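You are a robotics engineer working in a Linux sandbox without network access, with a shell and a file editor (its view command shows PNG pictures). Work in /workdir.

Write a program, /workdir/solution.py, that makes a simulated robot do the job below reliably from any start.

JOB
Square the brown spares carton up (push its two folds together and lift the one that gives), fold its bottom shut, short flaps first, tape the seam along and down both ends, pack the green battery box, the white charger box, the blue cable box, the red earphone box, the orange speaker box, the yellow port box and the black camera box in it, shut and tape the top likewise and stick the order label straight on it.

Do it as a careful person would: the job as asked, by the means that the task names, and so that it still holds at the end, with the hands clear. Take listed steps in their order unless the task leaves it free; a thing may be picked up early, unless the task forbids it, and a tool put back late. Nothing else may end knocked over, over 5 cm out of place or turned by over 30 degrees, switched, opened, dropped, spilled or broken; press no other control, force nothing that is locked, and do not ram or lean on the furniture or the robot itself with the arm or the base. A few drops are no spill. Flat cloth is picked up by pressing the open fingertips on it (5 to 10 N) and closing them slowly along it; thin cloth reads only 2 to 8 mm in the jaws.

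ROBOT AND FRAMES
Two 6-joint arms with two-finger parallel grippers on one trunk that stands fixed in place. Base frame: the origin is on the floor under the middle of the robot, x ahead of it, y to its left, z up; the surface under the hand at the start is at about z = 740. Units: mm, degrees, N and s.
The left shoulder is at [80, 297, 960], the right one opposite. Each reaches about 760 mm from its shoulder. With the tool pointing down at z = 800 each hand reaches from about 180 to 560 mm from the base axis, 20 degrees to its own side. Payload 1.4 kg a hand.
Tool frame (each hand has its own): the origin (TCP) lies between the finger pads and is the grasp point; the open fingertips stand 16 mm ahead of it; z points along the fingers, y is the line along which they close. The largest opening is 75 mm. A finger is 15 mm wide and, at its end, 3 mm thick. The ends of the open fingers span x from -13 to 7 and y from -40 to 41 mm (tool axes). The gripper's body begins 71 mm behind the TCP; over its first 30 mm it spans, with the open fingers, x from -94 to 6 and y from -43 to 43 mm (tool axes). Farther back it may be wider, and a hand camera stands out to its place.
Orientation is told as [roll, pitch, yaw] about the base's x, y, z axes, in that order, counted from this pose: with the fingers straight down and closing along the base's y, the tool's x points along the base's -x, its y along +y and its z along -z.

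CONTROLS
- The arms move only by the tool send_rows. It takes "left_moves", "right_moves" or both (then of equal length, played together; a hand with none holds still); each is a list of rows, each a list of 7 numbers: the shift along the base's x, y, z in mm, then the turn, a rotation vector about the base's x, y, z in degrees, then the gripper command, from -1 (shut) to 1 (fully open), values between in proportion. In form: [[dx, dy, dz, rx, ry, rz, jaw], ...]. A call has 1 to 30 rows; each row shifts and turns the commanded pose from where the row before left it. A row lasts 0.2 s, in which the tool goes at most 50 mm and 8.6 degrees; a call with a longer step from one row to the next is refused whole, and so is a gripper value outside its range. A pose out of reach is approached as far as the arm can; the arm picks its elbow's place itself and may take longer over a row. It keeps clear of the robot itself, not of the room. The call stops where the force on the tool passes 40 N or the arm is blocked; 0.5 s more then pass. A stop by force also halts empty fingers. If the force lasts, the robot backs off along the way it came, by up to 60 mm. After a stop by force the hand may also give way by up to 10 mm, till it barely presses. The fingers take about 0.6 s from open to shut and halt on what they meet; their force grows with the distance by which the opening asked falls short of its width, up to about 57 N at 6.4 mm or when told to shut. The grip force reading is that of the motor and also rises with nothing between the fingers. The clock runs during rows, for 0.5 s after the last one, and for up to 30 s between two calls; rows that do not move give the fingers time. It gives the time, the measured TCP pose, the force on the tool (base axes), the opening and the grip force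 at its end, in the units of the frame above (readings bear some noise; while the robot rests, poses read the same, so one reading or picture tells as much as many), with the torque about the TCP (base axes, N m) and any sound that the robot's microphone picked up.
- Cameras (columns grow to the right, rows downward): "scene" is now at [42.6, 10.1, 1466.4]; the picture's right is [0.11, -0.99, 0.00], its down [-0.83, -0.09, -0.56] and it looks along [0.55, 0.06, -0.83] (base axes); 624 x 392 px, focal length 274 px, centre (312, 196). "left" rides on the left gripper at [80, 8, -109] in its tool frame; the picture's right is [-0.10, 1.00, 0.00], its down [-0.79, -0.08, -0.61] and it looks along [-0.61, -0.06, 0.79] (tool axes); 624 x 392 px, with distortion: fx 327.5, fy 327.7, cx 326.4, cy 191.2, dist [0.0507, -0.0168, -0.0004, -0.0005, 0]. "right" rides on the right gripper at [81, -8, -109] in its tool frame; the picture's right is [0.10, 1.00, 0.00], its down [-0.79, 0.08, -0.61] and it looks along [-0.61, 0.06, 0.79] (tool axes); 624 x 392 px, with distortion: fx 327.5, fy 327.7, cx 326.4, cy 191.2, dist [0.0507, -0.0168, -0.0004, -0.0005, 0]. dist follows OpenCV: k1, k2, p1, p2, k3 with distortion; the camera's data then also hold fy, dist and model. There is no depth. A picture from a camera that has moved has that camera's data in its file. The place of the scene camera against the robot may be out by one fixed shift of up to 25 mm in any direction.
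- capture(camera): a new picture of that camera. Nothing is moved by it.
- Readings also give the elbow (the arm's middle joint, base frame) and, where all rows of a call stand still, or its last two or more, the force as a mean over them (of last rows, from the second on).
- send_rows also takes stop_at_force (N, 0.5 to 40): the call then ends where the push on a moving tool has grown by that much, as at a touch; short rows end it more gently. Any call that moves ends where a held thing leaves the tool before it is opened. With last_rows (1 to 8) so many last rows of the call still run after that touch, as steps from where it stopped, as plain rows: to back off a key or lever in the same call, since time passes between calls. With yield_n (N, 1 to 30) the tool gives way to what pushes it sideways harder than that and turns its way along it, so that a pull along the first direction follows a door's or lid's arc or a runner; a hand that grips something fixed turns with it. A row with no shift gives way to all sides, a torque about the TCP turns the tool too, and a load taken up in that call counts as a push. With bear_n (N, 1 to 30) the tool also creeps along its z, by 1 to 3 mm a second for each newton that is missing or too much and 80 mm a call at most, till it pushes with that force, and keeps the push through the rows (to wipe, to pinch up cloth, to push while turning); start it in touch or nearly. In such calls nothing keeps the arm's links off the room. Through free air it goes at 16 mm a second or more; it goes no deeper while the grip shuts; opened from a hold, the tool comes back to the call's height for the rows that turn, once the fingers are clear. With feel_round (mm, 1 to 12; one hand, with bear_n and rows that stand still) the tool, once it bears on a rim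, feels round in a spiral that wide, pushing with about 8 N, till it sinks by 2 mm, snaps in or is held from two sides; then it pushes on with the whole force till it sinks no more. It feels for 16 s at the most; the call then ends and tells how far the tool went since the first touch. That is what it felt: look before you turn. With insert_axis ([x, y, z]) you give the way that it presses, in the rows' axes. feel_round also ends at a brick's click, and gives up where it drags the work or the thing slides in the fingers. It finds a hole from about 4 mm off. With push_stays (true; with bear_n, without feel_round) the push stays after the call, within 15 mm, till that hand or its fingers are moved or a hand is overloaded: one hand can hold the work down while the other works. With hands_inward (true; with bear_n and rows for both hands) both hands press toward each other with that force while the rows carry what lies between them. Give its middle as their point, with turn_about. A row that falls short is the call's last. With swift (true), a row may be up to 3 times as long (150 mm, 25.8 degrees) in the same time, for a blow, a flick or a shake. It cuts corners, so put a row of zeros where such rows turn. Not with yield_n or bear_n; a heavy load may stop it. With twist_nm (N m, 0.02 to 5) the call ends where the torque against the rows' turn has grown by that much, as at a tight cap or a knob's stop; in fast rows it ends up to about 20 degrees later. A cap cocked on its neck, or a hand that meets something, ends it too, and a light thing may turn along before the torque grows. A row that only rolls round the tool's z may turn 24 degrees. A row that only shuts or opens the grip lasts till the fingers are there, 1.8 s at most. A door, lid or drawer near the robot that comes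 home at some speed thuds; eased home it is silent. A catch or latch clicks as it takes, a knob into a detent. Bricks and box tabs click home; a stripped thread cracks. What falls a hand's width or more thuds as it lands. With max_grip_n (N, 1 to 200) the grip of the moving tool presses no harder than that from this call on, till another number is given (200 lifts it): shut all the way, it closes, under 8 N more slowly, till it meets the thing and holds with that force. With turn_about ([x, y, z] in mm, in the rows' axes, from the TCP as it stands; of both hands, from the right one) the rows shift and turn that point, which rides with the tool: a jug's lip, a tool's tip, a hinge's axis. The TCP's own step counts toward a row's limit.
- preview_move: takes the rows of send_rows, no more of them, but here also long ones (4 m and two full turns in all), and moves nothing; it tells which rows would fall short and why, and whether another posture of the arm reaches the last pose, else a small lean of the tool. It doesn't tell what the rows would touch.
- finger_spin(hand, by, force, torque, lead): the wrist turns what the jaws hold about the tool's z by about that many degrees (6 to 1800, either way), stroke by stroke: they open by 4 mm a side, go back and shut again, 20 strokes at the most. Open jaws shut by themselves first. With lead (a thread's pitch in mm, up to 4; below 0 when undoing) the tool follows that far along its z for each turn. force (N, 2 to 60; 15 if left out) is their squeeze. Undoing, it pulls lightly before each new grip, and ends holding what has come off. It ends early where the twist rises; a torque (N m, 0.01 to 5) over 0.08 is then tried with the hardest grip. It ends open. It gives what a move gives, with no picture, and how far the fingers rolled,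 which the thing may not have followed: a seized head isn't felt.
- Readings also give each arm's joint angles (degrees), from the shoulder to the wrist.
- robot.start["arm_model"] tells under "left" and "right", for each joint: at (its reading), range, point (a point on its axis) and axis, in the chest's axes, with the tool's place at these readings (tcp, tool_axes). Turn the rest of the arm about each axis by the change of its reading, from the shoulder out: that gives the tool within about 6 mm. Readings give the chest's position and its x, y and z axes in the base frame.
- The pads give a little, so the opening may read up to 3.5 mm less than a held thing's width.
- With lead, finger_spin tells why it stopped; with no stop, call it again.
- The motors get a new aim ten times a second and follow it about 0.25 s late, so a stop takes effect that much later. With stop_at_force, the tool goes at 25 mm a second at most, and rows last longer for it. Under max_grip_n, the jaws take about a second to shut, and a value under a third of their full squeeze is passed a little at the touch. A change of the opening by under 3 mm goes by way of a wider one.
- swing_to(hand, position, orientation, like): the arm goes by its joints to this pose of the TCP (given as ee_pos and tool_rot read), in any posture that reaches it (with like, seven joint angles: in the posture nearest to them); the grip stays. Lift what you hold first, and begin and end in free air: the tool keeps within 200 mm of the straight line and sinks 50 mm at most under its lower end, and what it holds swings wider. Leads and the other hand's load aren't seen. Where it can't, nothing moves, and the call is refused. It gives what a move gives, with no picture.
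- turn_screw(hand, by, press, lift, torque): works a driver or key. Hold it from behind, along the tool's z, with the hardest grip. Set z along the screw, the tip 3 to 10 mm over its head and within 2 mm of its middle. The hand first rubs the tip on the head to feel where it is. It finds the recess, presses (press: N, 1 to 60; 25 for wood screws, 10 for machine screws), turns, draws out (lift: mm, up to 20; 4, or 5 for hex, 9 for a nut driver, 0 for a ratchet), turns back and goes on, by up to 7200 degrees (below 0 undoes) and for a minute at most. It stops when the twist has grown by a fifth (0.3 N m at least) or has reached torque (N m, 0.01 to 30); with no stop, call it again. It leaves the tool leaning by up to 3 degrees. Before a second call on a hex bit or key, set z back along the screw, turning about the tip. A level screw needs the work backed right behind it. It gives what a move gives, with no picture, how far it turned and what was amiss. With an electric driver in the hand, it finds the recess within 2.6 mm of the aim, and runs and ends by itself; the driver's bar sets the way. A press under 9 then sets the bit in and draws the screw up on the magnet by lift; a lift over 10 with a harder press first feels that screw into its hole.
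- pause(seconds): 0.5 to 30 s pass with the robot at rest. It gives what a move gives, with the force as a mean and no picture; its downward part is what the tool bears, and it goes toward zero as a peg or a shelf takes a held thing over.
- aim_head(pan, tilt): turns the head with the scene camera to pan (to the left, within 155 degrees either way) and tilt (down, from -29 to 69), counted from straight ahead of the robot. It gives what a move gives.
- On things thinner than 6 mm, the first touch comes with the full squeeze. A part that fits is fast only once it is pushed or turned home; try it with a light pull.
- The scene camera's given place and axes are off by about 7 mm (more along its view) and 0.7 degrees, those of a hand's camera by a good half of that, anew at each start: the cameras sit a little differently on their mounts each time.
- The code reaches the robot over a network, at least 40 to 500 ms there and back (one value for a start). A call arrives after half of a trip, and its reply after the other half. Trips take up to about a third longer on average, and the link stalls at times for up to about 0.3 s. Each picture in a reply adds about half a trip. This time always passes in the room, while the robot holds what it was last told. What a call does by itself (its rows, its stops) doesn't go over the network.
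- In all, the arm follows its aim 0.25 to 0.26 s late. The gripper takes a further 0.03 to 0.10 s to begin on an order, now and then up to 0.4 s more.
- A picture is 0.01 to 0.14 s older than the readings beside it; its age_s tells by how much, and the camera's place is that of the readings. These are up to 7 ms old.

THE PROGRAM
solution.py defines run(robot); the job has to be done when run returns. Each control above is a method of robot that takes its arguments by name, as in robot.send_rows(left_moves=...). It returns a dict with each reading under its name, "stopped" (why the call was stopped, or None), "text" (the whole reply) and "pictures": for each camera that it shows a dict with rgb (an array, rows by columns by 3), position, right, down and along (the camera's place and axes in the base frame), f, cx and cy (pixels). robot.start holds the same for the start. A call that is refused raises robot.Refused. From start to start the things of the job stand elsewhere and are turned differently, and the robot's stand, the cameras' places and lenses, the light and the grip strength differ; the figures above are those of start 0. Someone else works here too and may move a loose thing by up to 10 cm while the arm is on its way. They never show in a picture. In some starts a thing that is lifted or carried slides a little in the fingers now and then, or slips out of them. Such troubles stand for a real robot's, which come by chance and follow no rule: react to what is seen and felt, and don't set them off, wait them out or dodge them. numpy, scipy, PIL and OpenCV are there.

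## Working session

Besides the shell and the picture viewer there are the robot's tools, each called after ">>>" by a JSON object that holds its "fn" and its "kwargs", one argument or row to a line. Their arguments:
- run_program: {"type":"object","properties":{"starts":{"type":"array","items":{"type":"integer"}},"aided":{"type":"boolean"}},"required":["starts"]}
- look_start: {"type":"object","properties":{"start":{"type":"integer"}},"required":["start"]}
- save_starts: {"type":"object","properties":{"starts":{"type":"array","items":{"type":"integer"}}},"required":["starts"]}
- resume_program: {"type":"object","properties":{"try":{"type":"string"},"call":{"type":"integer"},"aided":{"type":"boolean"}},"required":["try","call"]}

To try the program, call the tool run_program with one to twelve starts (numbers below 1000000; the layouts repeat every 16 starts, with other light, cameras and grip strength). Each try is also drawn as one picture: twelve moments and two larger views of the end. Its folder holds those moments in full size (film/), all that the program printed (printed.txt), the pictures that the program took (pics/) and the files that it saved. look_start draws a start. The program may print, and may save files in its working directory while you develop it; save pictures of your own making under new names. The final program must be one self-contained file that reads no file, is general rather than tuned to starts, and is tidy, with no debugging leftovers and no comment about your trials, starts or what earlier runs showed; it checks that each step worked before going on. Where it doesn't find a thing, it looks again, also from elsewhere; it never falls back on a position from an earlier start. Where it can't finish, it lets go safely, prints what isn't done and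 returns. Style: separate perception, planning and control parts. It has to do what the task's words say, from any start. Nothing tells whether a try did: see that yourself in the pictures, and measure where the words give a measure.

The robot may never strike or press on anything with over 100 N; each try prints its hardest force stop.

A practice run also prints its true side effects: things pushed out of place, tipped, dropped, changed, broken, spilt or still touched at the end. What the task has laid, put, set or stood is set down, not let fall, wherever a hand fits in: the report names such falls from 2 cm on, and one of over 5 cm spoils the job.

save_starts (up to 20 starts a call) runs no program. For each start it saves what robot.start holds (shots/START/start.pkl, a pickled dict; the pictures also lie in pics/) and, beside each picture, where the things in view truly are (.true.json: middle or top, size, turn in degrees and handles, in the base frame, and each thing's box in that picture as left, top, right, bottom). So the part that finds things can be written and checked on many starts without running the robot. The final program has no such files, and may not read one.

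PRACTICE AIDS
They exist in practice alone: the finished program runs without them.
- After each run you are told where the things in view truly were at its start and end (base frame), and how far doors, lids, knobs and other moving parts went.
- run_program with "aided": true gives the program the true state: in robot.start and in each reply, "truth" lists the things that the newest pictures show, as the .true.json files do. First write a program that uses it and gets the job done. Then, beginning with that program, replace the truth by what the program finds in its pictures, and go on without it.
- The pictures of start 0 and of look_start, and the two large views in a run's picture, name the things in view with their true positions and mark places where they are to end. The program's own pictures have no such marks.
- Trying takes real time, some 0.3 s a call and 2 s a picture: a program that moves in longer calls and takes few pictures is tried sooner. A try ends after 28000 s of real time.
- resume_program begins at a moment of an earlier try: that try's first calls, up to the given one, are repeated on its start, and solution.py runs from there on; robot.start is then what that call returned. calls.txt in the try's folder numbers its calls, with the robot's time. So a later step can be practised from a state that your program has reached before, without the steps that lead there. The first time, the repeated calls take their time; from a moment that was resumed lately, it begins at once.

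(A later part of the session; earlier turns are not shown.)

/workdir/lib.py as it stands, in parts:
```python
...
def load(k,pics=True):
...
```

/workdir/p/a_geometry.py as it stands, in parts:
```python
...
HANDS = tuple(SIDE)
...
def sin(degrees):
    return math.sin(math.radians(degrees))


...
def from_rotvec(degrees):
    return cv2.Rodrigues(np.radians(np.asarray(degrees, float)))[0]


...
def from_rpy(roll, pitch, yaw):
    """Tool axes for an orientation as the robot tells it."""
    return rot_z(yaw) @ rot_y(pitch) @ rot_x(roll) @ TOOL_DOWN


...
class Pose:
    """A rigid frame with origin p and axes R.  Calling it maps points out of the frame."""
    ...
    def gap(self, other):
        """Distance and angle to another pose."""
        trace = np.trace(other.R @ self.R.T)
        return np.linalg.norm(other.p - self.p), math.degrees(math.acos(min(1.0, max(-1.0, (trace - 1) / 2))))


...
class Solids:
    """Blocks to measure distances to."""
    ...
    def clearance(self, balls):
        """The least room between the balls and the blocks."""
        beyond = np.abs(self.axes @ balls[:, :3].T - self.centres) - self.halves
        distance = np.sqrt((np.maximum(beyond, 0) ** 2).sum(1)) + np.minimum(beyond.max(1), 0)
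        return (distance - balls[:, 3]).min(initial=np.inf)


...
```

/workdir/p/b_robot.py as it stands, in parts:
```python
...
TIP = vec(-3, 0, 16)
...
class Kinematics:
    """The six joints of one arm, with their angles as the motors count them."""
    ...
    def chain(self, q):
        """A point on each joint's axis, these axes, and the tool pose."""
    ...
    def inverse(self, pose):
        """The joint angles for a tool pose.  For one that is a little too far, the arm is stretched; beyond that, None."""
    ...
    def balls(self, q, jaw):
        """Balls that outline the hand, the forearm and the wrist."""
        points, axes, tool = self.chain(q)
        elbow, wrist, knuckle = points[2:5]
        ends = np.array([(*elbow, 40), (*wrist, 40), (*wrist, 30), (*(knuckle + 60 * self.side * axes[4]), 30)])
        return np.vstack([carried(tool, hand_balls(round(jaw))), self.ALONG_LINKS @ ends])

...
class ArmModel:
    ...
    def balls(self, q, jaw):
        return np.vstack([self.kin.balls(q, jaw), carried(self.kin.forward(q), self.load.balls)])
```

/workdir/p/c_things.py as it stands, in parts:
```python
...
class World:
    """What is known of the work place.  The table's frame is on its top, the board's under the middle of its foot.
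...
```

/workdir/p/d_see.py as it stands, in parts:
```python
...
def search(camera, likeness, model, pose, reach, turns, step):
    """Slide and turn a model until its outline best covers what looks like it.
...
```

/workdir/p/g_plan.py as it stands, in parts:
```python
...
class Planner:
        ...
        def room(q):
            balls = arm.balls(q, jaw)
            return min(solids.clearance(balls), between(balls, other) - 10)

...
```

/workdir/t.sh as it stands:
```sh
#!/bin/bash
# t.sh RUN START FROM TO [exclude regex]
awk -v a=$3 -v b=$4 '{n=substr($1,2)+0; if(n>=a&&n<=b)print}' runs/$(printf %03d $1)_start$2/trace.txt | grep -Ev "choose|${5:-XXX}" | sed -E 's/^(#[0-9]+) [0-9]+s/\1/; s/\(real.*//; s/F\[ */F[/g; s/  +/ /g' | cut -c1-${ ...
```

View /workdir/pics/o.png

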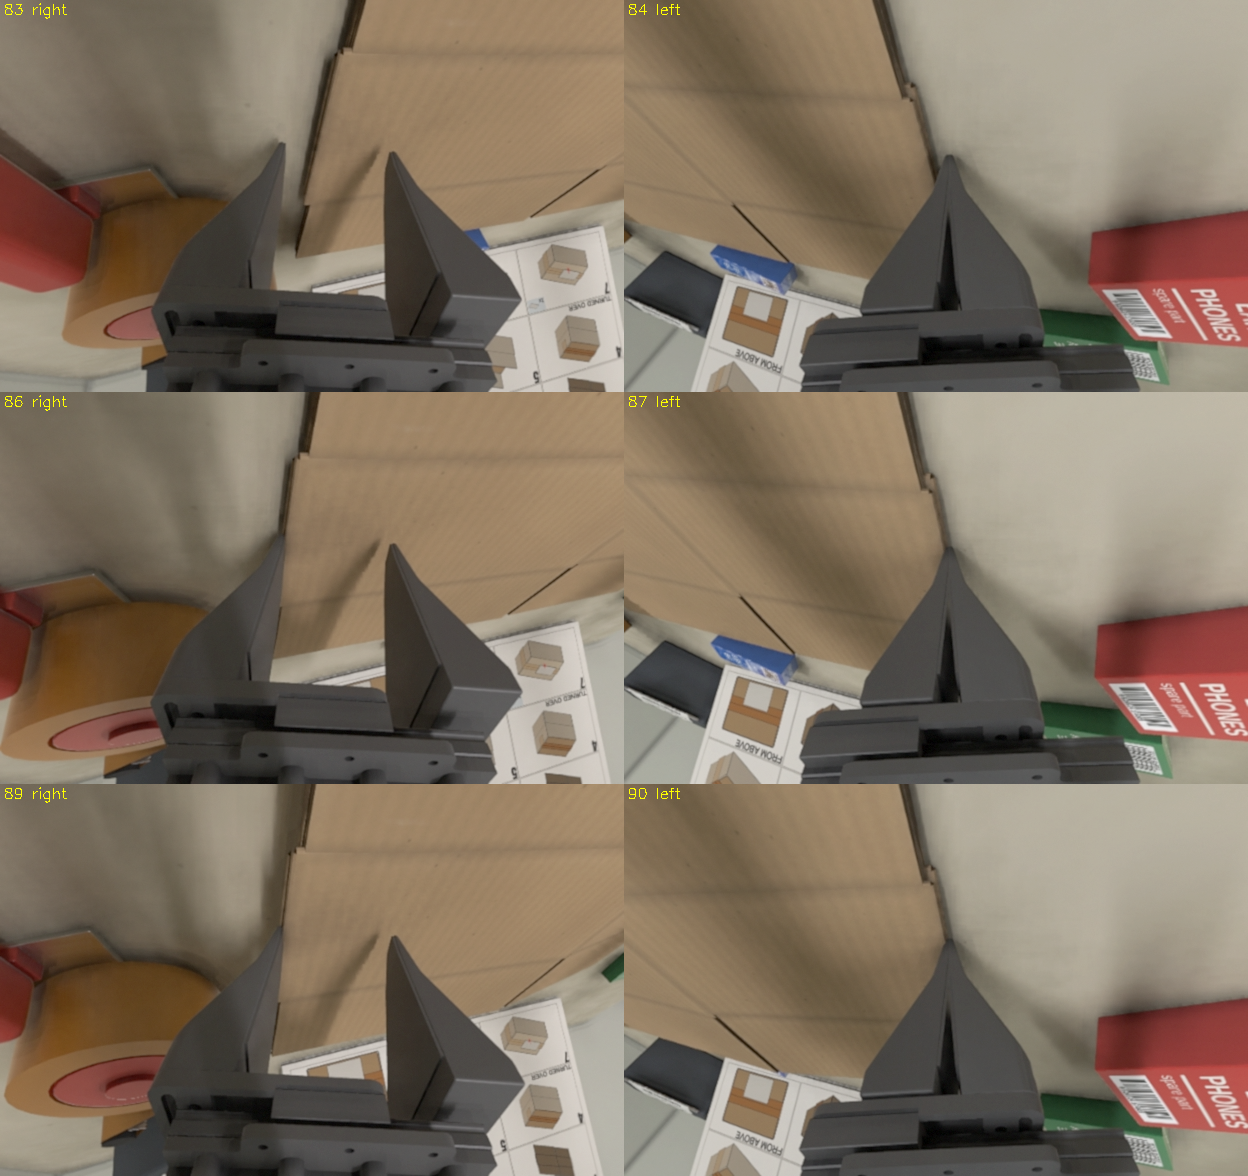

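```bash
cd /workdir && cat lib.py | head -30; cat plib.py; cat > an1.py <<'E'
import sys
from lib import load
from plib import *
np.set_printoptions(precision=1,suppress=True,linewidth=200)
for run in sys.argv[1:]:
    cmd={}; last=None
    for n,fn,kw,r in load(run,False):
        if fn in('state','camera','capture'): continue
        meas={h:Pose(r[h+'_ee_pos'],from_rpy(*r[h+'_tool_rot'])) for h in HANDS}
        if fn=='start': cmd=dict(meas)
        if fn=='swing_to': cmd[kw['hand']]=Pose(kw['position'],from_rpy(*kw['orientation']))
        if fn=='send_rows':
            import re
            m=re.search(r'stopped in row (\d+)',r['text']); upto=int(m[1]) if m else 99
            for h in HANDS:
                for row in kw.get(h+'_moves',[])[:upto]: cmd[h]=Pose(cmd[h].p+row[:3],from_rotvec(row[3:6])@cmd[h].R)
            ref=last if m else meas
            for h in HANDS:
                g=cmd[h].gap(ref[h]); k=Kinematics(h)
                if g[0]>75 or (m and h+'_moves' in kw):
                    q=k.inverse(cmd[h]); print(run,n,h,len(kw.get(h+'_moves',[])),np.array(g),(q-k.inverse(ref[h])) if q is not None else None,np.array(r[h+'_wrist_force']),(r['stopped'] or '')[:70])
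            if m: cmd=dict(meas)
        last=meas
E
OMP_NUM_THREADS=1 timeout 250 python3 an1.py 47_24 47_25 47_27 47_28 47_29 47_30 47_33 | cut -c1-190
```

```text
import pickle, glob, cv2, numpy as np
np.set_printoptions(precision=1,suppress=True,linewidth=200)
def rundir(k):
    k=str(k).split('_')
    return sorted(glob.glob(f'/workdir/runs/{int(k[0]):03d}_'+('start'+k[1] if len(k)>1 else '*')))[0]
def load(k,pics=True):
    out=[]
    with open(rundir(k)+'/log.pkl','rb') as f:
        while True:
            try: e=pickle.load(f)
            except Exception: break
            if pics:
                for p in e[3].get('pictures',{}).values(): p['rgb']=cv2.imdecode(p['rgb'],1)
            out.append(e)
    return out
for _f in ('kin','cam'): exec(open(f'/workdir/src/{_f}.py').read())
def ortho(cam,z=740,x=(100,1000),y=(-750,600),res=1.0,grid=100):
    X,Y=np.meshgrid(np.arange(x[1],x[0],-res),np.arange(y[1],y[0],-res),indexing='ij')
    im=cam.sample(np.stack([X,Y,np.full_like(X,z)],-1)).copy()
    if grid:
        o=im.copy()
        for gx in range(int(np.ceil(x[0]/grid))*grid,int(x[1]),grid):
            r=int((x[1]-gx)/res); cv2.line(o,(0,r),(im.shape[1],r),(0,255,255),1); cv2.putText(im,str(gx),(2,r-2),0,0.4,(255,255,0),1)
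        for gy in range(int(np.ceil(y[0]/grid))*grid,int(y[1]),grid):
            c=int((y[1]-gy)/res); cv2.line(o,(c,0),(c,im.shape[0]),(0,255,255),1); cv2.putText(im,str(gy),(c+2,12),0,0.4,(255,255,0),1)
        im=cv2.addWeighted(im,0.8,o,0.2,0)
    return im
def save(name,im): cv2.imwrite('/workdir/pics/'+name+'.png',np.ascontiguousarray(im[...,::-1]) if im.ndim==3 else im)
def tile(ims,cols):
    h=max(i.shape[0] for i in ims);w=max(i.shape[1] for i in ims);rows=(len(ims)+cols-1)//cols
import pickle, glob, cv2, numpy as np, time
np.set_printoptions(precision=1,suppress=True,linewidth=200)
for _f in sorted(glob.glob('/workdir/p/[a-z]_*.py')): exec(compile(open(_f).read(),_f,'exec'))
from lib import rundir,load,save,tile,truth,shot,shot_truth
def tagged(run):
    out=[];tag=None
    for n,fn,kw,r in load(run):
        if fn=='note': tag=kw.get('k')
        elif fn=='capture':
            for c,p in r['pictures'].items(): r['n']=n; out.append((tag,c,Camera(p),r)); tag=None
    return out
def show(cam,parts=(),scale=1,crop=None,mask=None,outl=None):
    im=255*(cam.rgb/255)**.75
    if mask is not None: im=im*.5+np.dstack([mask*0,mask,mask])*120
    im=im*(0.6+0.4*cam.free[...,None]); im=cv2.resize(im.astype(np.uint8),None,fx=scale,fy=scale,interpolation=cv2.INTER_CUBIC if scale>1 else cv2.INTER_AREA)
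    if len(parts):
        e,s=Outline.rim_points(cam,parts); c=np.vstack(parts)
        for u in cam.project(c[e[:,0]]+s[:,None]*(c[e[:,1]]-c[e[:,0]])):
            if abs(u).max()<2000: cv2.circle(im,tuple(np.int32(((u+.5)*scale-.5)*16)),12,(255,0,255),-1,cv2.LINE_AA,4)
    if crop is not None: c=np.int32(np.array(crop)*scale); im=im[max(c[1],0):c[3],max(c[0],0):c[2]]
    return np.ascontiguousarray(im)
def trace(*a): pass
47_24 76 left 10 [84.8 23.3] [  4.2   0.7   0.3  -2.4 -22.3   5. ] [ 0.5 20.9  4.2] 
47_24 76 right 10 [112.9  29.6] [  6.   -1.5  -2.   -4.8 -25.5   6.2] [  0.8 -25.2  -2.4] 
47_24 139 left 12 [82.1 17.5] [ 0.1  4.   2.5 11.2 -0.4  1.5] [-1.7  2.3 11.7] 
47_24 140 left 0 [82.  17.5] [ 0.1  4.   2.5 11.1 -0.8  1.4] [-0.8  2.2 11.6] 
47_24 141 left 0 [82.1 17.5] [ 0.1  4.   2.5 11.1 -0.9  1.3] [-0.2  2.8 10.9] 
47_24 144 left 0 [82.1 17.4] [ 0.1  3.9  2.6 10.9 -0.9  1.3] [-0.9  1.5 12.3] 
47_24 145 left 0 [82.1 17.4] [ 0.1  3.9  2.6 10.9 -0.9  1.3] [-0.9  2.2 11.2] 
47_24 146 left 0 [82.  17.3] [ 0.1  3.9  2.6 10.9 -0.9  1.2] [-0.8  2.4 11.5] 
47_24 147 left 0 [82.  17.3] [ 0.1  3.9  2.6 10.9 -0.9  1.2] [-1.1  1.9 12.1] 
47_24 148 left 0 [82.  17.3] [ 0.1  3.9  2.6 10.9 -0.9  1.2] [-0.7  0.9 11.5] 
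47_24 151 left 8 [82.  17.2] [ 0.2  3.9  2.8 10.7 -1.   1.1] [-1.3  2.5 10.5] 
47_24 152 left 0 [81.9 17.2] [ 0.2  3.8  2.7 10.7 -1.   1.1] [-1.   1.3 11.7] 
47_24 153 left 0 [82.  17.2] [ 0.2  3.9  2.8 10.7 -1.   1.1] [-1.2  2.1 11.4] 
47_24 154 left 0 [82.  17.2] [ 0.2  3.9  2.8 10.7 -1.   1.1] [-1.7  1.7 11. ] 
47_24 155 left 0 [82.  17.2] [ 0.2  3.9  2.8 10.7 -1.   1.1] [-1.7  2.3 11.5] 
47_24 156 left 0 [82.  17.2] [ 0.2  3.8  2.8 10.7 -1.   1.1] [-1.2  1.5 12.1] 
47_24 181 left 12 [80.5 16.8] [ 0.2  4.   2.8 10.1 -0.1  1.3] [-3.   2.1 12.6] 
47_24 182 left 0 [80.6 16.8] [ 0.2  4.   2.8 10.1 -0.1  1.2] [-2.   2.4 12.8] 
47_24 183 left 0 [80.6 16.8] [ 0.2  4.   2.9 10.1 -0.2  1.1] [-1.1  1.8 13.2] 
47_24 186 left 0 [80.6 16.8] [ 0.2  3.9  2.9 10.  -0.3  1.1] [-1.8  1.7 12.8] 
47_24 187 left 0 [80.6 16.8] [ 0.2  3.9  2.9 10.1 -0.3  1.1] [-2.5  1.2 13.6] 
47_24 188 left 0 [80.5 16.8] [ 0.2  3.9  2.9 10.1 -0.3  1.1] [-2.5  2.2 13.1] 
47_24 189 left 0 [80.6 16.7] [ 0.2  3.9  2.9 10.  -0.5  1. ] [-1.   2.3 13.5] 
47_24 190 left 0 [80.6 16.7] [ 0.2  3.9  2.9 10.  -0.5  1. ] [-0.9  1.1 13.3] 
47_24 193 left 8 [80.8 16.7] [ 0.3  3.9  3.   9.9 -0.6  0.9] [-1.1  0.5 13.3] 
47_24 194 left 0 [80.7 16.7] [ 0.3  3.9  3.   9.9 -0.5  1. ] [-0.3  1.7 13.4] 
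47_24 195 left 0 [80.7 16.7] [ 0.3  3.9  3.   9.9 -0.5  1. ] [-1.2  0.2 13.6] 
47_24 196 left 0 [80.7 16.7] [ 0.3  3.9  3.   9.9 -0.5  1. ] [ 0.7 -0.4 13. ] 
47_24 197 left 0 [80.7 16.7] [ 0.3  3.9  3.   9.9 -0.5  1. ] [-0.3  0.4 13.6] 
47_24 198 left 0 [80.7 16.7] [ 0.3  3.9  3.  10.  -0.5  1. ] [-0.5 -0.2 11.9] 
47_24 202 left 22 [78.  15.4] [ 0.4  5.4  3.6  3.5 10.2 -1.9] [ 1.4 -1.6 16.5] 
47_24 203 left 0 [78.  15.3] [ 0.4  5.3  3.7  3.4 10.2 -1.9] [ 0.6  0.2 16.1] 
47_24 204 left 0 [78.  15.3] [ 0.4  5.3  3.7  3.4 10.2 -1.9] [ 0.2 -0.4 16.2] 
47_25 84 left 11 [135.3  29.2] [  6.2   0.6  -3.9 -14.4 -22.1   5.8] [-8.6 24.9  3.6] 
47_25 84 right 11 [134.4  31.3] [  7.3   0.1   0.8   8.5 -25.8   5.7] [  0.4 -23.5  -2.4] 
47_25 147 left 12 [83.7 16.9] [ 0.2  4.5  2.8  9.7 -1.1  1.4] [-1.7  3.7 11.4] 
47_25 148 left 0 [83.7 16.8] [ 0.1  4.5  2.8  9.6 -1.2  1.3] [-1.7  3.8 11.3] 
47_25 149 left 0 [83.7 16.8] [ 0.1  4.4  2.9  9.6 -1.4  1.2] [-0.8  3.2 12.1] 
47_25 152 left 0 [83.7 16.8] [ 0.1  4.4  2.9  9.6 -1.4  1.2] [-0.9  2.3 12. ] 
47_25 153 left 0 [83.7 16.8] [ 0.1  4.4  2.9  9.6 -1.4  1.2] [-0.9  2.8 11.1] 
47_25 154 left 0 [83.7 16.7] [ 0.   4.3  3.1  9.3 -1.6  1. ] [-1.3  3.7 11.8] 
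47_25 155 left 0 [83.8 16.7] [ 0.   4.3  3.1  9.3 -1.6  1. ] [-1.5  2.3 12.2] 
47_25 156 left 0 [83.7 16.7] [ 0.   4.3  3.1  9.3 -1.7  1. ] [-0.9  1.3 11.2] 
47_25 157 left 0 [83.8 16.7] [ 0.   4.3  3.1  9.3 -1.7  1. ] [-0.9  2.5 12.3] 
47_25 160 left 8 [84.  16.7] [ 0.1  4.3  3.1  9.3 -1.7  0.9] [ 0.2  0.1 11.4] 
47_25 161 left 0 [84.  16.7] [ 0.1  4.3  3.1  9.3 -1.7  0.9] [ 0.   0.7 11.2] 
47_25 162 left 0 [84.  16.7] [ 0.1  4.3  3.1  9.3 -1.7  0.9] [ 0.1  0.9 12.4] 
47_25 163 left 0 [84.  16.7] [ 0.1  4.3  3.1  9.3 -1.7  0.9] [-0.2  0.  12.8] 
47_25 164 left 0 [84.  16.7] [ 0.1  4.3  3.2  9.2 -1.8  0.8] [-0.6  0.5 11.7] 
47_25 364 left 12 [85. 16.] [ 0.4  4.6  2.6  8.9 -1.   1.3] [-1.2  4.2 11.4] 
47_25 365 left 0 [85.  15.9] [ 0.4  4.6  2.7  8.7 -1.1  1.2] [-1.5  3.3 12.2] 
47_25 366 left 0 [85.  15.9] [ 0.4  4.5  2.8  8.6 -1.2  1.1] [-1.1  2.8 11.8] 
47_25 369 left 0 [85.  15.9] [ 0.4  4.5  2.8  8.6 -1.2  1. ] [ 0.1  4.  11.6] 
47_25 370 left 0 [85.1 15.8] [ 0.3  4.5  2.9  8.4 -1.3  0.9] [-0.5  3.2 11.4] 
47_25 371 left 0 [85.  15.8] [ 0.3  4.5  2.9  8.4 -1.4  0.8] [-0.7  3.1 10.4] 
47_25 372 left 0 [85.1 15.8] [ 0.3  4.5  2.9  8.3 -1.5  0.7] [-0.2  2.1 11.9] 
47_25 372 right 30 [75.1 15.1] [ 0.2 -4.7  0.3 -9.2 -1.1 -2.3] [ 9.1  1.5 -0.2] 
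47_25 373 left 0 [85.1 15.8] [ 0.3  4.5  2.9  8.3 -1.5  0.7] [-1.6  3.1 11.6] 
47_25 374 left 0 [85.1 15.7] [ 0.3  4.4  3.1  8.2 -1.5  0.7] [-0.5  3.3 13.1] 
47_25 377 left 8 [85.3 15.8] [ 0.3  4.5  3.   8.3 -1.5  0.7] [ 1.   0.9 11.6] 
47_25 378 left 0 [85.2 15.7] [ 0.2  4.5  3.   8.3 -1.6  0.7] [ 1.5  0.5 11.8] 
47_25 379 left 0 [85.3 15.7] [ 0.2  4.4  3.   8.3 -1.6  0.7] [ 1.   1.4 13.9] 
47_25 380 left 0 [85.3 15.7] [ 0.2  4.4  3.   8.3 -1.6  0.7] [ 1.   1.  12.2] 
47_25 381 left 0 [85.3 15.7] [ 0.2  4.4  3.   8.3 -1.6  0.7] [ 0.9  0.8 12.7] 
47_25 382 left 0 [85.3 15.7] [ 0.2  4.4  3.   8.3 -1.6  0.7] [ 1.7  2.1 12.3] 
47_25 386 left 22 [87.9 14.8] [ 0.2  6.1  3.6  3.1  9.  -2. ] [ 3.3 -0.5 17.7] 
47_25 387 left 0 [87.9 14.8] [ 0.2  6.1  3.5  3.2  9.  -2.1] [ 1.3 -1.2 16.1] 
47_25 388 left 0 [87.9 14.8] [ 0.2  6.1  3.5  3.2  9.  -2.1] [ 2.6 -0.8 16.3] 
47_25 389 left 0 [87.9 14.8] [ 0.2  6.1  3.5  3.2  9.  -2.1] [ 2.6  0.  15.8] 
47_25 390 left 15 [79.4 11.5] [ 0.2  5.8  3.1 -1.   9.1 -2.2] [-2.3  1.2 16.3] 
47_27 72 left 11 [109.9  26.7] [  6.6   1.7   0.6  -2.5 -25.1   6.4] [-0.6 25.5  7.2] 
47_27 72 right 11 [113.5  28.9] [  5.2  -1.5  -2.6  -5.  -23.7   6. ] [ -1.6 -19.7  -2.1] 
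47_28 48 left 11 [115.3  28.1] [  5.3   0.9  -2.8 -13.2 -23.1   6.4] [-5.6 24.4  5.9] 
47_28 48 right 11 [112.1  26.9] [  6.1  -0.6  -0.2   3.  -24.9   6.2] [  2.3 -22.1  -0.2] 
47_28 111 left 12 [81.5 16.7] [ 0.   4.5  2.3 10.  -1.3  1.5] [-0.4  1.  11.3] 
47_28 112 left 0 [81.3 16.6] [ 0.   4.5  2.4  9.8 -1.6  1.5] [-1.   1.7 11.7] 
47_28 113 left 0 [81.3 16.5] [ 0.   4.5  2.4  9.7 -1.7  1.5] [-0.2  2.2 11.3] 
47_28 116 left 0 [81.2 16.5] [ 0.   4.5  2.4  9.7 -1.7  1.5] [-0.5  1.1 11.8] 
47_28 117 left 0 [81.3 16.5] [ 0.   4.5  2.4  9.7 -1.7  1.4] [-0.9  1.7 11.6] 
47_28 118 left 0 [81.2 16.5] [ 0.   4.5  2.4  9.7 -1.7  1.4] [-0.5  0.3 12.3] 
47_28 119 left 0 [81.2 16.5] [ 0.   4.5  2.4  9.7 -1.7  1.4] [-0.7  2.3 11.9] 
47_28 120 left 0 [81.1 16.5] [ 0.1  4.5  2.4  9.7 -1.8  1.5] [-0.6  1.8 11.9] 
47_28 121 left 0 [81.2 16.5] [ 0.1  4.5  2.4  9.7 -1.8  1.5] [-0.4  0.5 11.6] 
47_28 124 left 8 [81.  16.4] [ 0.1  4.4  2.6  9.5 -1.9  1.4] [-0.3  1.1 12.7] 
47_28 125 left 0 [81.  16.4] [ 0.1  4.4  2.6  9.5 -1.9  1.4] [-1.   1.6 12.8] 
47_28 126 left 0 [81.1 16.4] [ 0.2  4.4  2.6  9.5 -1.9  1.4] [-0.5  0.5 11.4] 
47_28 127 left 0 [81.1 16.4] [ 0.2  4.4  2.6  9.5 -1.9  1.4] [-0.9  1.6 13. ] 
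47_28 128 left 0 [81.1 16.4] [ 0.2  4.4  2.6  9.5 -1.9  1.4] [-0.2  0.7 11.8] 
47_28 132 left 22 [84.4 16.4] [ 0.3  5.9  3.2  5.3  9.5 -1.9] [ 2.7 -0.5 16.8] 
47_28 133 left 0 [84.4 16.4] [ 0.3  5.9  3.2  5.3  9.5 -1.9] [ 2.1 -0.4 16.6] 
47_28 134 left 0 [84.4 16.4] [ 0.3  5.9  3.2  5.3  9.5 -1.9] [ 2.7  0.  16.6] 
47_28 135 left 0 [84.4 16.4] [ 0.4  5.9  3.2  5.3  9.5 -1.9] [ 2.7 -0.7 15.8] 
47_28 136 left 16 [78.5 13.2] [ 0.2  5.9  2.6  1.4  9.8 -2. ] [ 1.   0.4 18.5] 
47_28 353 left 12 [83.4 16.1] [ 0.1  4.3  2.3  9.7 -1.1  1.5] [-2.1  1.7 13.6] 
47_28 354 left 0 [83.4 16.1] [ 0.1  4.3  2.3  9.6 -1.2  1.4] [-1.6  2.7 13.6] 
47_28 355 left 0 [83.5 16. ] [ 0.   4.3  2.4  9.5 -1.3  1.4] [-2.1  2.1 11.6] 
47_28 358 left 0 [83.5 16. ] [ 0.   4.3  2.4  9.5 -1.3  1.4] [-0.8  2.7 12.5] 
47_28 359 left 0 [83.5 16. ] [ 0.   4.3  2.4  9.5 -1.3  1.4] [-0.2  1.3 12.4] 
47_28 360 left 0 [83.5 16. ] [ 0.   4.3  2.4  9.5 -1.3  1.4] [-0.8  2.5 10.9] 
47_28 361 left 0 [83.5 16. ] [-0.1  4.2  2.4  9.4 -1.5  1.2] [-0.7  1.2 13.1] 
47_28 362 left 0 [83.5 16. ] [-0.1  4.2  2.4  9.5 -1.5  1.2] [-1.2  2.1 13.1] 
47_28 363 left 0 [83.5 16. ] [-0.1  4.2  2.4  9.5 -1.5  1.2] [-0.9  2.5 13. ] 
47_28 366 left 8 [83.4 15.9] [-0.2  4.1  2.5  9.3 -1.8  1.1] [ 0.1  2.  13.2] 
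47_28 367 left 0 [83.3 15.9] [-0.2  4.1  2.5  9.4 -1.8  1.1] [-0.3  2.  13.7] 
47_28 368 left 0 [83.3 15.9] [-0.2  4.1  2.5  9.4 -1.8  1.1] [ 0.1  1.8 13. ] 
47_28 369 left 0 [83.3 15.9] [-0.2  4.1  2.5  9.4 -1.8  1.1] [-0.7  2.  14. ] 
47_28 373 left 22 [86.9 15.7] [ 0.3  6.   3.1  4.8  9.  -1.9] [ 3.3 -0.7 17.9] 
47_28 374 left 0 [86.9 15.7] [ 0.3  6.   3.1  4.8  9.  -1.9] [ 3.5 -0.1 18.2] 
47_28 375 left 0 [86.8 15.7] [ 0.3  6.   3.1  4.8  9.  -1.9] [ 2.3  0.2 16.6] 
47_28 376 left 15 [77.  12.2] [ 0.1  5.8  2.4  0.9  9.1 -2.3] [ 1.3  1.5 16.7] 
47_29 51 left 5 [85.2  1.5] [ 0.2 -9.4 -7.2 15.3  0.3  0.8] [-0.1 -0.5  0.4] stopped in row 5 (left hand): the held thing left the tool; the comman
47_29 106 left 11 [173.9  36.7] [  4.9  -0.7  -5.6 -25.9 -17.9   6.6] [-0.1  0.7  0.8] stopped in row 11 (left hand): the arm was blocked (hand on something 
47_29 106 right 11 [156.5  35.1] [  6.2  -2.8   0.4  24.3 -24.5   6.2] [-0.1 -1.8 -0.1] stopped in row 11 (left hand): the arm was blocked (hand on something 
47_29 130 left 11 [159.   34.3] [  5.2  -0.7  -4.6 -22.7 -19.8   6.6] [0.2 1.9 1.7] stopped in row 11 (left hand): the arm was blocked (hand on something 
47_29 130 right 11 [159.5  34.5] [  7.4  -3.2   0.9  19.8 -26.2   7.1] [ 0.6 -2.4  0.5] stopped in row 11 (left hand): the arm was blocked (hand on something 
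47_30 46 right 3 [22.1  1.2] [-0.4  3.1  1.  -4.5  0.   0.8] [0.6 0.  0.1] stopped in row 2 (right hand): the held thing left the tool; the comma
47_30 103 left 6 [32.6  6.2] [ 2.6  1.6 -0.7 -4.8 -4.7  3. ] [ 0.5 -0.8 -0.4] stopped in row 6 (right hand): the force on the tool passed its limit 
47_30 103 right 6 [39.6  8.1] [ 4.5  2.3  0.2 -2.  -4.9  4.3] [-0.9 -1.3  1.8] stopped in row 6 (right hand): the force on the tool passed its limit 
47_30 119 left 11 [97.4 24.9] [  4.3   0.5  -2.2 -10.  -21.6   5.3] [-4.1 22.2  5.3] 
47_30 119 right 11 [110.1  30.7] [  6.1  -0.6  -0.5   1.6 -26.3   7.3] [  0.5 -27.1  -2.7] 
47_30 122 left 13 [90.1 12.3] [ 9.4  1.3 -3.3 -8.8 -7.5  9.9] [ 1.3 -0.7  0.7] stopped in row 5 (left hand): the force on the tool passed its limit a
47_30 122 right 13 [40.5 16.3] [ -4.4  -3.4  -2.1   6.3 -19.4  -2.6] [-0.2 -2.7  2.3] stopped in row 5 (left hand): the force on the tool passed its limit a
47_30 138 left 11 [110.6  28.6] [  6.    1.8  -2.2 -12.2 -23.5   6.7] [-7.6 32.4 19.7] 
47_30 138 right 11 [94.7 25.7] [  4.8  -1.1  -1.1  -0.8 -23.1   5.7] [ -0.2 -20.7  -1.8] 
47_30 201 left 12 [81.7 16.6] [ 0.1  4.6  2.8  9.5 -1.2  1.5] [ 0.   0.4 12.3] 
47_30 202 left 0 [81.6 16.5] [ 0.1  4.5  2.9  9.3 -1.4  1.5] [-1.   2.8 12. ] 
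47_30 203 left 0 [81.5 16.5] [ 0.1  4.4  2.9  9.3 -1.5  1.5] [-1.5  2.9 12.5] 
47_30 206 left 0 [81.5 16.5] [ 0.1  4.4  2.9  9.3 -1.6  1.4] [-2.3  2.4 12. ] 
47_30 207 left 0 [81.6 16.5] [ 0.1  4.4  2.9  9.3 -1.5  1.4] [-0.9  1.4 12.9] 
47_30 208 left 0 [81.5 16.5] [ 0.1  4.4  2.9  9.3 -1.7  1.4] [-1.3  1.9 12.4] 
47_30 209 left 0 [81.4 16.4] [ 0.1  4.3  3.1  9.1 -1.7  1.3] [-1.2  2.1 12.7] 
47_30 210 left 0 [81.4 16.4] [ 0.   4.3  3.1  9.1 -1.8  1.2] [-1.3  1.8 12.7] 
47_30 213 left 8 [81.4 16.4] [ 0.1  4.4  3.1  9.  -1.8  1.3] [-0.2  1.4 13.6] 
47_30 214 left 0 [81.4 16.4] [ 0.1  4.4  3.1  9.  -1.8  1.3] [-0.6  2.4 12.9] 
47_30 215 left 0 [81.4 16.4] [ 0.   4.3  3.1  9.  -1.9  1.2] [-0.5  1.  14. ] 
47_30 216 left 0 [81.4 16.4] [ 0.   4.3  3.1  9.  -1.9  1.2] [-1.   1.5 13.7] 
47_30 217 left 0 [81.5 16.4] [ 0.   4.3  3.1  9.  -1.9  1.2] [-1.4  1.5 13.3] 
47_30 221 left 22 [83.5 16. ] [ 0.3  6.   3.4  4.6  9.5 -2. ] [ 3.9 -1.4 18.2] 
47_30 222 left 0 [83.5 16. ] [ 0.3  6.   3.4  4.6  9.5 -2. ] [ 4.9 -0.8 17.2] 
47_30 223 left 0 [83.6 16. ] [ 0.3  6.   3.4  4.6  9.5 -2. ] [ 4.2 -0.4 18.4] 
47_30 224 left 16 [78.4 12.9] [ 0.2  5.9  2.9  0.7  9.8 -2.3] [ 1.9  0.6 18.5] 
47_33 81 left 11 [143.3  31. ] [  6.2   0.3  -4.4 -17.3 -22.3   6.9] [-0.7  2.3  0.4] stopped in row 11 (right hand): the arm was blocked (hand on something
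47_33 81 right 11 [158.4  32.5] [  7.9  -3.2  -0.1  14.7 -26.6   7.1] [ 0.5 -2.4 -0.2] stopped in row 11 (right hand): the arm was blocked (hand on something
47_33 97 left 10 [134.8  29.2] [  6.5   0.6  -4.  -15.8 -21.8   6.7] [-10.9  27.8   5.7] 
47_33 97 right 10 [123.5  27.4] [  6.9  -0.3   0.4   8.  -23.4   4.8] [  4.9 -21.2  -1.3] 
47_33 160 left 12 [87.4 18.1] [ 0.1  4.7  2.8 10.8 -0.5  1.6] [-2.6  1.7 11.7] 
47_33 161 left 0 [87.4 18.1] [ 0.2  4.7  2.9 10.6 -0.8  1.7] [-0.7  1.6 10.8] 
47_33 162 left 0 [87.4 18. ] [ 0.2  4.7  3.  10.4 -0.8  1.6] [-1.1  1.1 10.9] 
47_33 165 left 0 [87.5 18. ] [ 0.2  4.6  3.  10.4 -0.8  1.6] [-0.9  0.9 11.2] 
47_33 166 left 0 [87.5 18. ] [ 0.2  4.6  3.  10.4 -0.8  1.6] [-2.1  1.  11.9] 
47_33 167 left 0 [87.4 18. ] [ 0.2  4.7  3.  10.4 -0.8  1.6] [-0.5  2.2 12.1] 
47_33 168 left 0 [87.4 18. ] [ 0.2  4.7  3.  10.4 -0.8  1.6] [-1.8  1.   2.6] stopped in row 30 (right hand): the arm was blocked; the commanded pos
47_33 168 right 30 [594. 170.] [  38.5  -27.3  -43.9  -20.9  -15.3 -114.2] [-2.4 -1.1 -5.8] stopped in row 30 (right hand): the arm was blocked; the commanded pos
```

```bash
cd /workdir
grep -h '!!' runs/047_start24/trace.txt runs/047_start30/trace.txt runs/047_start33/trace.txt | grep -v 'heard\|held thing\|passed its' | cut -c1-300; ./t.sh 47 33 160 175 | cut -c1-200; cat > an2.py <<'E'
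import sys
from lib import load
from plib import *
run,h=sys.argv[1:3]; calls=[int(c) for c in sys.argv[3].split(',')]; step=int(sys.argv[4]) if len(sys.argv)>4 else 3
prev=None
for n,fn,kw,r in load(run,False):
    if fn in('state','camera'): continue
    if n in calls and fn=='send_rows':
        P=Pose(prev[h+'_ee_pos'],from_rpy(*prev[h+'_tool_rot'])); k=Kinematics(h)
        for i,row in enumerate(kw[h+'_moves']):
            P=Pose(P.p+row[:3],from_rotvec(row[3:6])@P.R)
            if i%step==step-1 or i==len(kw[h+'_moves'])-1:
                q=k.inverse(P); pts=k.chain(q)[0]; b=k.balls(q,40); S=Solids(World().room()); d=[S.clearance(x[None]) for x in b]
                print(n,i+1,P.p.round(),q.round(),'elbow',pts[2].round(),'cam',P((80,0,-118)).round(),'clear %.0f'%min(d),b[np.argmin(d)].round())
        print('  end',r[h+'_ee_pos'],r[h+'_joint angles'])
    prev=r
E
export OMP_NUM_THREADS=1; timeout 100 python3 an2.py 47_33 right 168 5
```

```text
#311 702s !! left hand out of reach, approached as far as the arm can: row 5 (row 5: the arm would meet the robot's body; short by 13.0 mm and 0.0 degrees)
#326 728s !! left hand out of reach, approached as far as the arm can: row 5 (row 5: the arm would meet the robot's body; short by 9.0 mm and 0.0 degrees)
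#341 754s !! left hand out of reach, approached as far as the arm can: row 6 (row 6: the arm would meet the robot's body; short by 12.0 mm and 0.0 degrees)
#62 127s !! left hand out of reach, approached as far as the arm can: row 12 (row 12: the arm would meet the robot's body; short by 4.0 mm and 2.0 degrees)
#73 142s !! left hand out of reach, approached as far as the arm can: row 12 (row 12: the arm would meet the robot's body; short by 4.0 mm and 2.0 degrees)
#296 655s !! left hand out of reach, approached as far as the arm can: row 12 (row 12: the arm would meet the robot's body; short by 4.0 mm and 2.0 degrees)
#307 671s !! left hand out of reach, approached as far as the arm can: row 12 (row 12: the arm would meet the robot's body; short by 4.0 mm and 2.0 degrees)
#318 686s !! left hand out of reach, approached as far as the arm can: row 12 (row 12: the arm would meet the robot's body; short by 4.0 mm and 2.0 degrees)
#81 158s !! stopped in row 11 (right hand): the arm was blocked (hand on something outside); the commanded pose is now the measured one
#168 358s !! stopped in row 30 (right hand): the arm was blocked; the commanded pose is now the measured one
#161 held L(miss[4,-8,8] F[0.7 0.1 -13.4] w38.2)
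#164 gun 2 0.80 0.79 [473,-341,769]/56(e-4,5,0/1)
#166 took R(miss[-1,-5,-1] F[0.6 1.4 -1.3] w22.0) 24
#168 !! stopped in row 30 (right hand): the arm was blocked; the commanded pose is now the measured one
#168 failed stopped in row 30 (right hand): the arm was blocked; the commanded pose is now the measured one
#175 put R(miss[10,-2,13] F[0.5 1. -4.5] w22.0)
168 5 [ 465. -375.  999.] [-25.  21.  83.  67.  67.  93.] elbow [ 162. -348. 1207.] cam [ 462. -343. 1138.] clear 252 [ 377. -459. 1032.   10.]
168 10 [ 492. -334. 1047.] [-19.  15.  83.  56.  66.  76.] elbow [ 143. -329. 1215.] cam [ 426. -288. 1165.] clear 280 [ 143. -329. 1215.   40.]
168 15 [ 505. -281. 1106.] [-11.   8.  84.  43.  65.  55.] elbow [ 116. -311. 1221.] cam [ 382. -247. 1170.] clear 270 [ 116. -311. 1221.   40.]
168 20 [ 509. -229. 1173.] [-3.  2. 85. 29. 63. 33.] elbow [  88. -302. 1224.] cam [ 366. -235. 1167.] clear 249 [  88. -302. 1224.   40.]
168 25 [ 499. -179. 1255.] [ 4. -4. 85. 14. 60. 10.] elbow [  64. -300. 1224.] cam [ 385. -234. 1187.] clear 238 [  64. -300. 1224.   40.]
168 30 [ 464. -135. 1352.] [ 11.  -8.  83.   1.  56. -13.] elbow [  45. -303. 1222.] cam [ 414. -227. 1255.] clear 236 [  45. -303. 1222.   40.]
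  end [495.8, -134.7, 1305.8] [10.1, 6.4, 0.0, 59.6, 31.6, 54.9, -15.7]
```

```bash
cd /workdir && export OMP_NUM_THREADS=1; sed -n 166,171p runs/047_start33/calls.txt | tr '\n' ';'; timeout 100 python3 - <<'E'
from lib import load
from plib import *
for n,fn,kw,r in load('47_33',False):
    if n in (167,168,169) and fn=='send_rows': print(n,len(kw['right_moves']),[ (k[6:],r[k]) for k in r if k.startswith('right_') and 'elbow' not in k]); print(np.array(kw['right_moves'])[[0,len(kw['right_moves'])//2,-1]])
E
timeout 100 python3 an2.py 47_24 left 311 1; timeout 100 python3 an2.py 47_30 left 62 3
```

```text
166 349.2 s send_rows;167 351.2 s send_rows;168 358.4 s send_rows;169 359.6 s send_rows;170 361.4 s send_rows;171 366.0 s send_rows;167 7 [('ee_pos', [465.3, -400.6, 855.6]), ('tool_rot', [3.8, 21.0, -122.2]), ('wrist_force', [-0.8, 1.2, -6.9]), ('moment', [-0.3, 0.05, -0.09]), ('gripper_width', 22.0), ('gripper_force', 50.0), ('joint angles', [-27.7, 31.0, 0.0, 100.5, 42.6, 69.4, 96.2])]
[[ 9.4  1.1 26.3  1.2 -2.6  0.2 -1. ]
 [-0.8  0.4 15.3 -0.  -0.   0.  -1. ]
 [-0.9  0.5 15.3 -0.  -0.  -0.  -1. ]]
168 30 [('ee_pos', [495.8, -134.7, 1305.8]), ('tool_rot', [-60.7, -77.1, 106.9]), ('wrist_force', [-2.4, -1.1, -5.8]), ('moment', [0.02, -0.03, -0.07]), ('gripper_width', 22.0), ('gripper_force', 49.9), ('joint angles', [10.1, 6.4, 0.0, 59.6, 31.6, 54.9, -15.7])]
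[[ 1.9 -1.  18.  -0.  -0.   0.  -1. ]
 [ 1.5 10.5 12.5 -3.6 -5.2  4.4 -1. ]
 [-9.4  8.3 20.2 -2.8 -7.   1.5 -1. ]]
169 3 [('ee_pos', [499.3, -134.2, 1307.8]), ('tool_rot', [-63.1, -77.1, 109.1]), ('wrist_force', [-3.0, -0.3, -10.1]), ('moment', [0.06, 0.2, 0.01]), ('gripper_width', 22.0), ('gripper_force', 49.9), ('joint angles', [10.1, 7.0, 0.0, 59.0, 31.1, 54.9, -15.7])]
[[-2.3 -0.4 13.7  0.3 -2.8  0.1 -1. ]
 [-2.3 -0.4 13.7  0.3 -2.8  0.1 -1. ]
 [-2.3 -0.4 13.7  0.3 -2.8  0.1 -1. ]]Traceback (most recent call last):
  File "/workdir/an2.py", line 9, in <module>
    P=Pose(prev[h+'_ee_pos'],from_rpy(*prev[h+'_tool_rot'])); k=Kinematics(h)
           ~~~~^^^^^^^^^^^^^
KeyError: 'left_ee_pos'
Traceback (most recent call last):
  File "/workdir/an2.py", line 9, in <module>
    P=Pose(prev[h+'_ee_pos'],from_rpy(*prev[h+'_tool_rot'])); k=Kinematics(h)
           ~~~~^^^^^^^^^^^^^
KeyError: 'left_ee_pos'
```

```bash
cd /workdir && export OMP_NUM_THREADS=1; cat > an2.py <<'E'
import sys,re
from lib import load
from plib import *
run,h=sys.argv[1:3]; calls=[int(c) for c in sys.argv[3].split(',')]; step=int(sys.argv[4]) if len(sys.argv)>4 else 3
k=Kinematics(h); S=Solids(World().room())
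for n,fn,kw,r in load(run,False):
    if fn in('state','camera','capture'): continue
    M=Pose(r[h+'_ee_pos'],from_rpy(*r[h+'_tool_rot']))
    if fn=='start': P=M
    if fn=='swing_to' and kw['hand']==h: P=Pose(kw['position'],from_rpy(*kw['orientation']))
    rows=kw.get(h+'_moves',[])
    for i,row in enumerate(rows):
        P=Pose(P.p+row[:3],from_rotvec(row[3:6])@P.R)
        if n in calls and (i%step==step-1 or i==len(rows)-1):
            q=k.inverse(P); pts=k.chain(q)[0]; b=k.balls(q,(row[6]+1)*37.5); d=[S.clearance(x[None]) for x in b]
            print(n,i+1,P.p.round(),q.round(),'elbow',pts[2].round(),'cam',P((80,0,-118)).round(),'clear %.0f'%min(d),b[np.argmin(d)].round())
    if n in calls: print('  end',r[h+'_ee_pos'],r[h+'_joint angles'])
    if r.get('stopped') or h+' hand out of reach' in r['text']: P=M
E
timeout 100 python3 an2.py 47_33 right 166,167,168 10; timeout 100 python3 an2.py 47_24 left 311 1; timeout 100 python3 an2.py 47_30 left 62 3
```

```text
166 4 [ 460. -401.  758.] [-28.  43. 106.  26.  70.  96.] elbow [ 237. -394. 1152.] cam [ 472. -368.  896.] clear 190 [ 315. -435. 1062.   40.]
  end [465.8, -403.9, 767.3] [-28.0, 42.2, 0.0, 105.5, 26.1, 69.7, 96.3]
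167 7 [ 478. -398.  889.] [-28.  28.  98.  44.  66.  96.] elbow [ 189. -368. 1192.] cam [ 476. -371. 1029.] clear 224 [ 382. -475.  919.   10.]
  end [465.3, -400.6, 855.6] [-27.7, 31.0, 0.0, 100.5, 42.6, 69.4, 96.2]
168 10 [ 505. -332. 1081.] [-20.  18.  74.  61.  61.  75.] elbow [ 156. -334. 1211.] cam [ 430. -295. 1196.] clear 276 [ 156. -334. 1211.   40.]
168 20 [ 521. -227. 1207.] [-4. 11. 65. 42. 58. 30.] elbow [ 130. -305. 1219.] cam [ 380. -246. 1203.] clear 271 [ 130. -305. 1219.   40.]
168 30 [ 477. -132. 1385.] [ 11.   4.  57.  22.  54. -18.] elbow [  97. -293. 1223.] cam [ 425. -233. 1299.] clear 245 [  97. -293. 1223.   40.]
  end [495.8, -134.7, 1305.8] [10.1, 6.4, 0.0, 59.6, 31.6, 54.9, -15.7]
311 1 [264. 248. 847.] [  3. -11. 147.  42.  91. 109.] elbow [  28.  302. 1219.] cam [281. 170. 965.] clear 32 [187. 278. 914.   0.]
311 2 [250. 249. 827.] [  3.  -9. 150.  39.  91. 109.] elbow [  37.  301. 1220.] cam [272. 171. 944.] clear 14 [176. 279. 897.   0.]
311 3 [250. 249. 815.] [  3.  -7. 152.  35.  91. 109.] elbow [  47.  301. 1222.] cam [272. 171. 932.] clear 14 [176. 279. 885.   0.]
311 4 [250. 249. 804.] [  3.  -5. 153.  31.  91. 109.] elbow [  59.  300. 1223.] cam [271. 171. 921.] clear 14 [176. 279. 874.   0.]
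311 5 [249. 249. 792.] [  3.  -2. 155.  27.  91. 109.] elbow [  72.  299. 1224.] cam [271. 171. 909.] clear 13 [175. 279. 862.   0.]
311 6 [249. 249. 780.] [  3.   1. 156.  22.  91. 109.] elbow [  86.  298. 1224.] cam [271. 171. 898.] clear 16 [175. 279. 850.   0.]
311 7 [249. 249. 769.] [  3.   5. 157.  18.  91. 109.] elbow [ 102.  297. 1223.] cam [270. 171. 886.] clear 21 [191. 326. 849.  10.]
311 8 [249. 249. 769.] [  3.   5. 157.  18.  91. 109.] elbow [ 102.  297. 1223.] cam [270. 171. 886.] clear 21 [191. 326. 849.  10.]
  end [251.8, 246.6, 809.5] [3.8, -5.8, 0.0, 152.8, 32.3, 90.3, 110.0]
62 3 [ 255.  292. 1068.] [ -3. -41. 116.  73.  69. -84.] elbow [ -93.  293. 1159.] cam [ 199.  405. 1134.] clear 154 [ 229.  286. 1034.    0.]
62 6 [ 224.  293. 1030.] [  0. -46. 124.  72.  75. -62.] elbow [-109.  300. 1145.] cam [ 144.  392. 1093.] clear 111 [ 196.  274. 1001.    0.]
62 9 [194. 291. 994.] [  3. -50. 132.  70.  80. -40.] elbow [-123.  309. 1128.] cam [  93.  368. 1059.] clear 76 [172. 262. 970.   0.]
62 12 [171. 288. 960.] [  5. -56. 140.  69.  85. -18.] elbow [-137.  318. 1109.] cam [  54.  334. 1028.] clear 46 [157. 250. 941.   0.]
62 15 [160. 285. 940.] [  7. -59. 145.  68.  88.  -5.] elbow [-145.  324. 1096.] cam [  38.  311. 1010.] clear 28 [154. 245. 923.   0.]
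62 18 [160. 285. 940.] [  7. -59. 145.  68.  88.  -5.] elbow [-145.  324. 1096.] cam [  38.  311. 1010.] clear 28 [154. 245. 923.   0.]
  end [171.6, 287.2, 966.9] [4.2, -54.8, 0.0, 138.0, 70.1, 82.8, -22.1]
```

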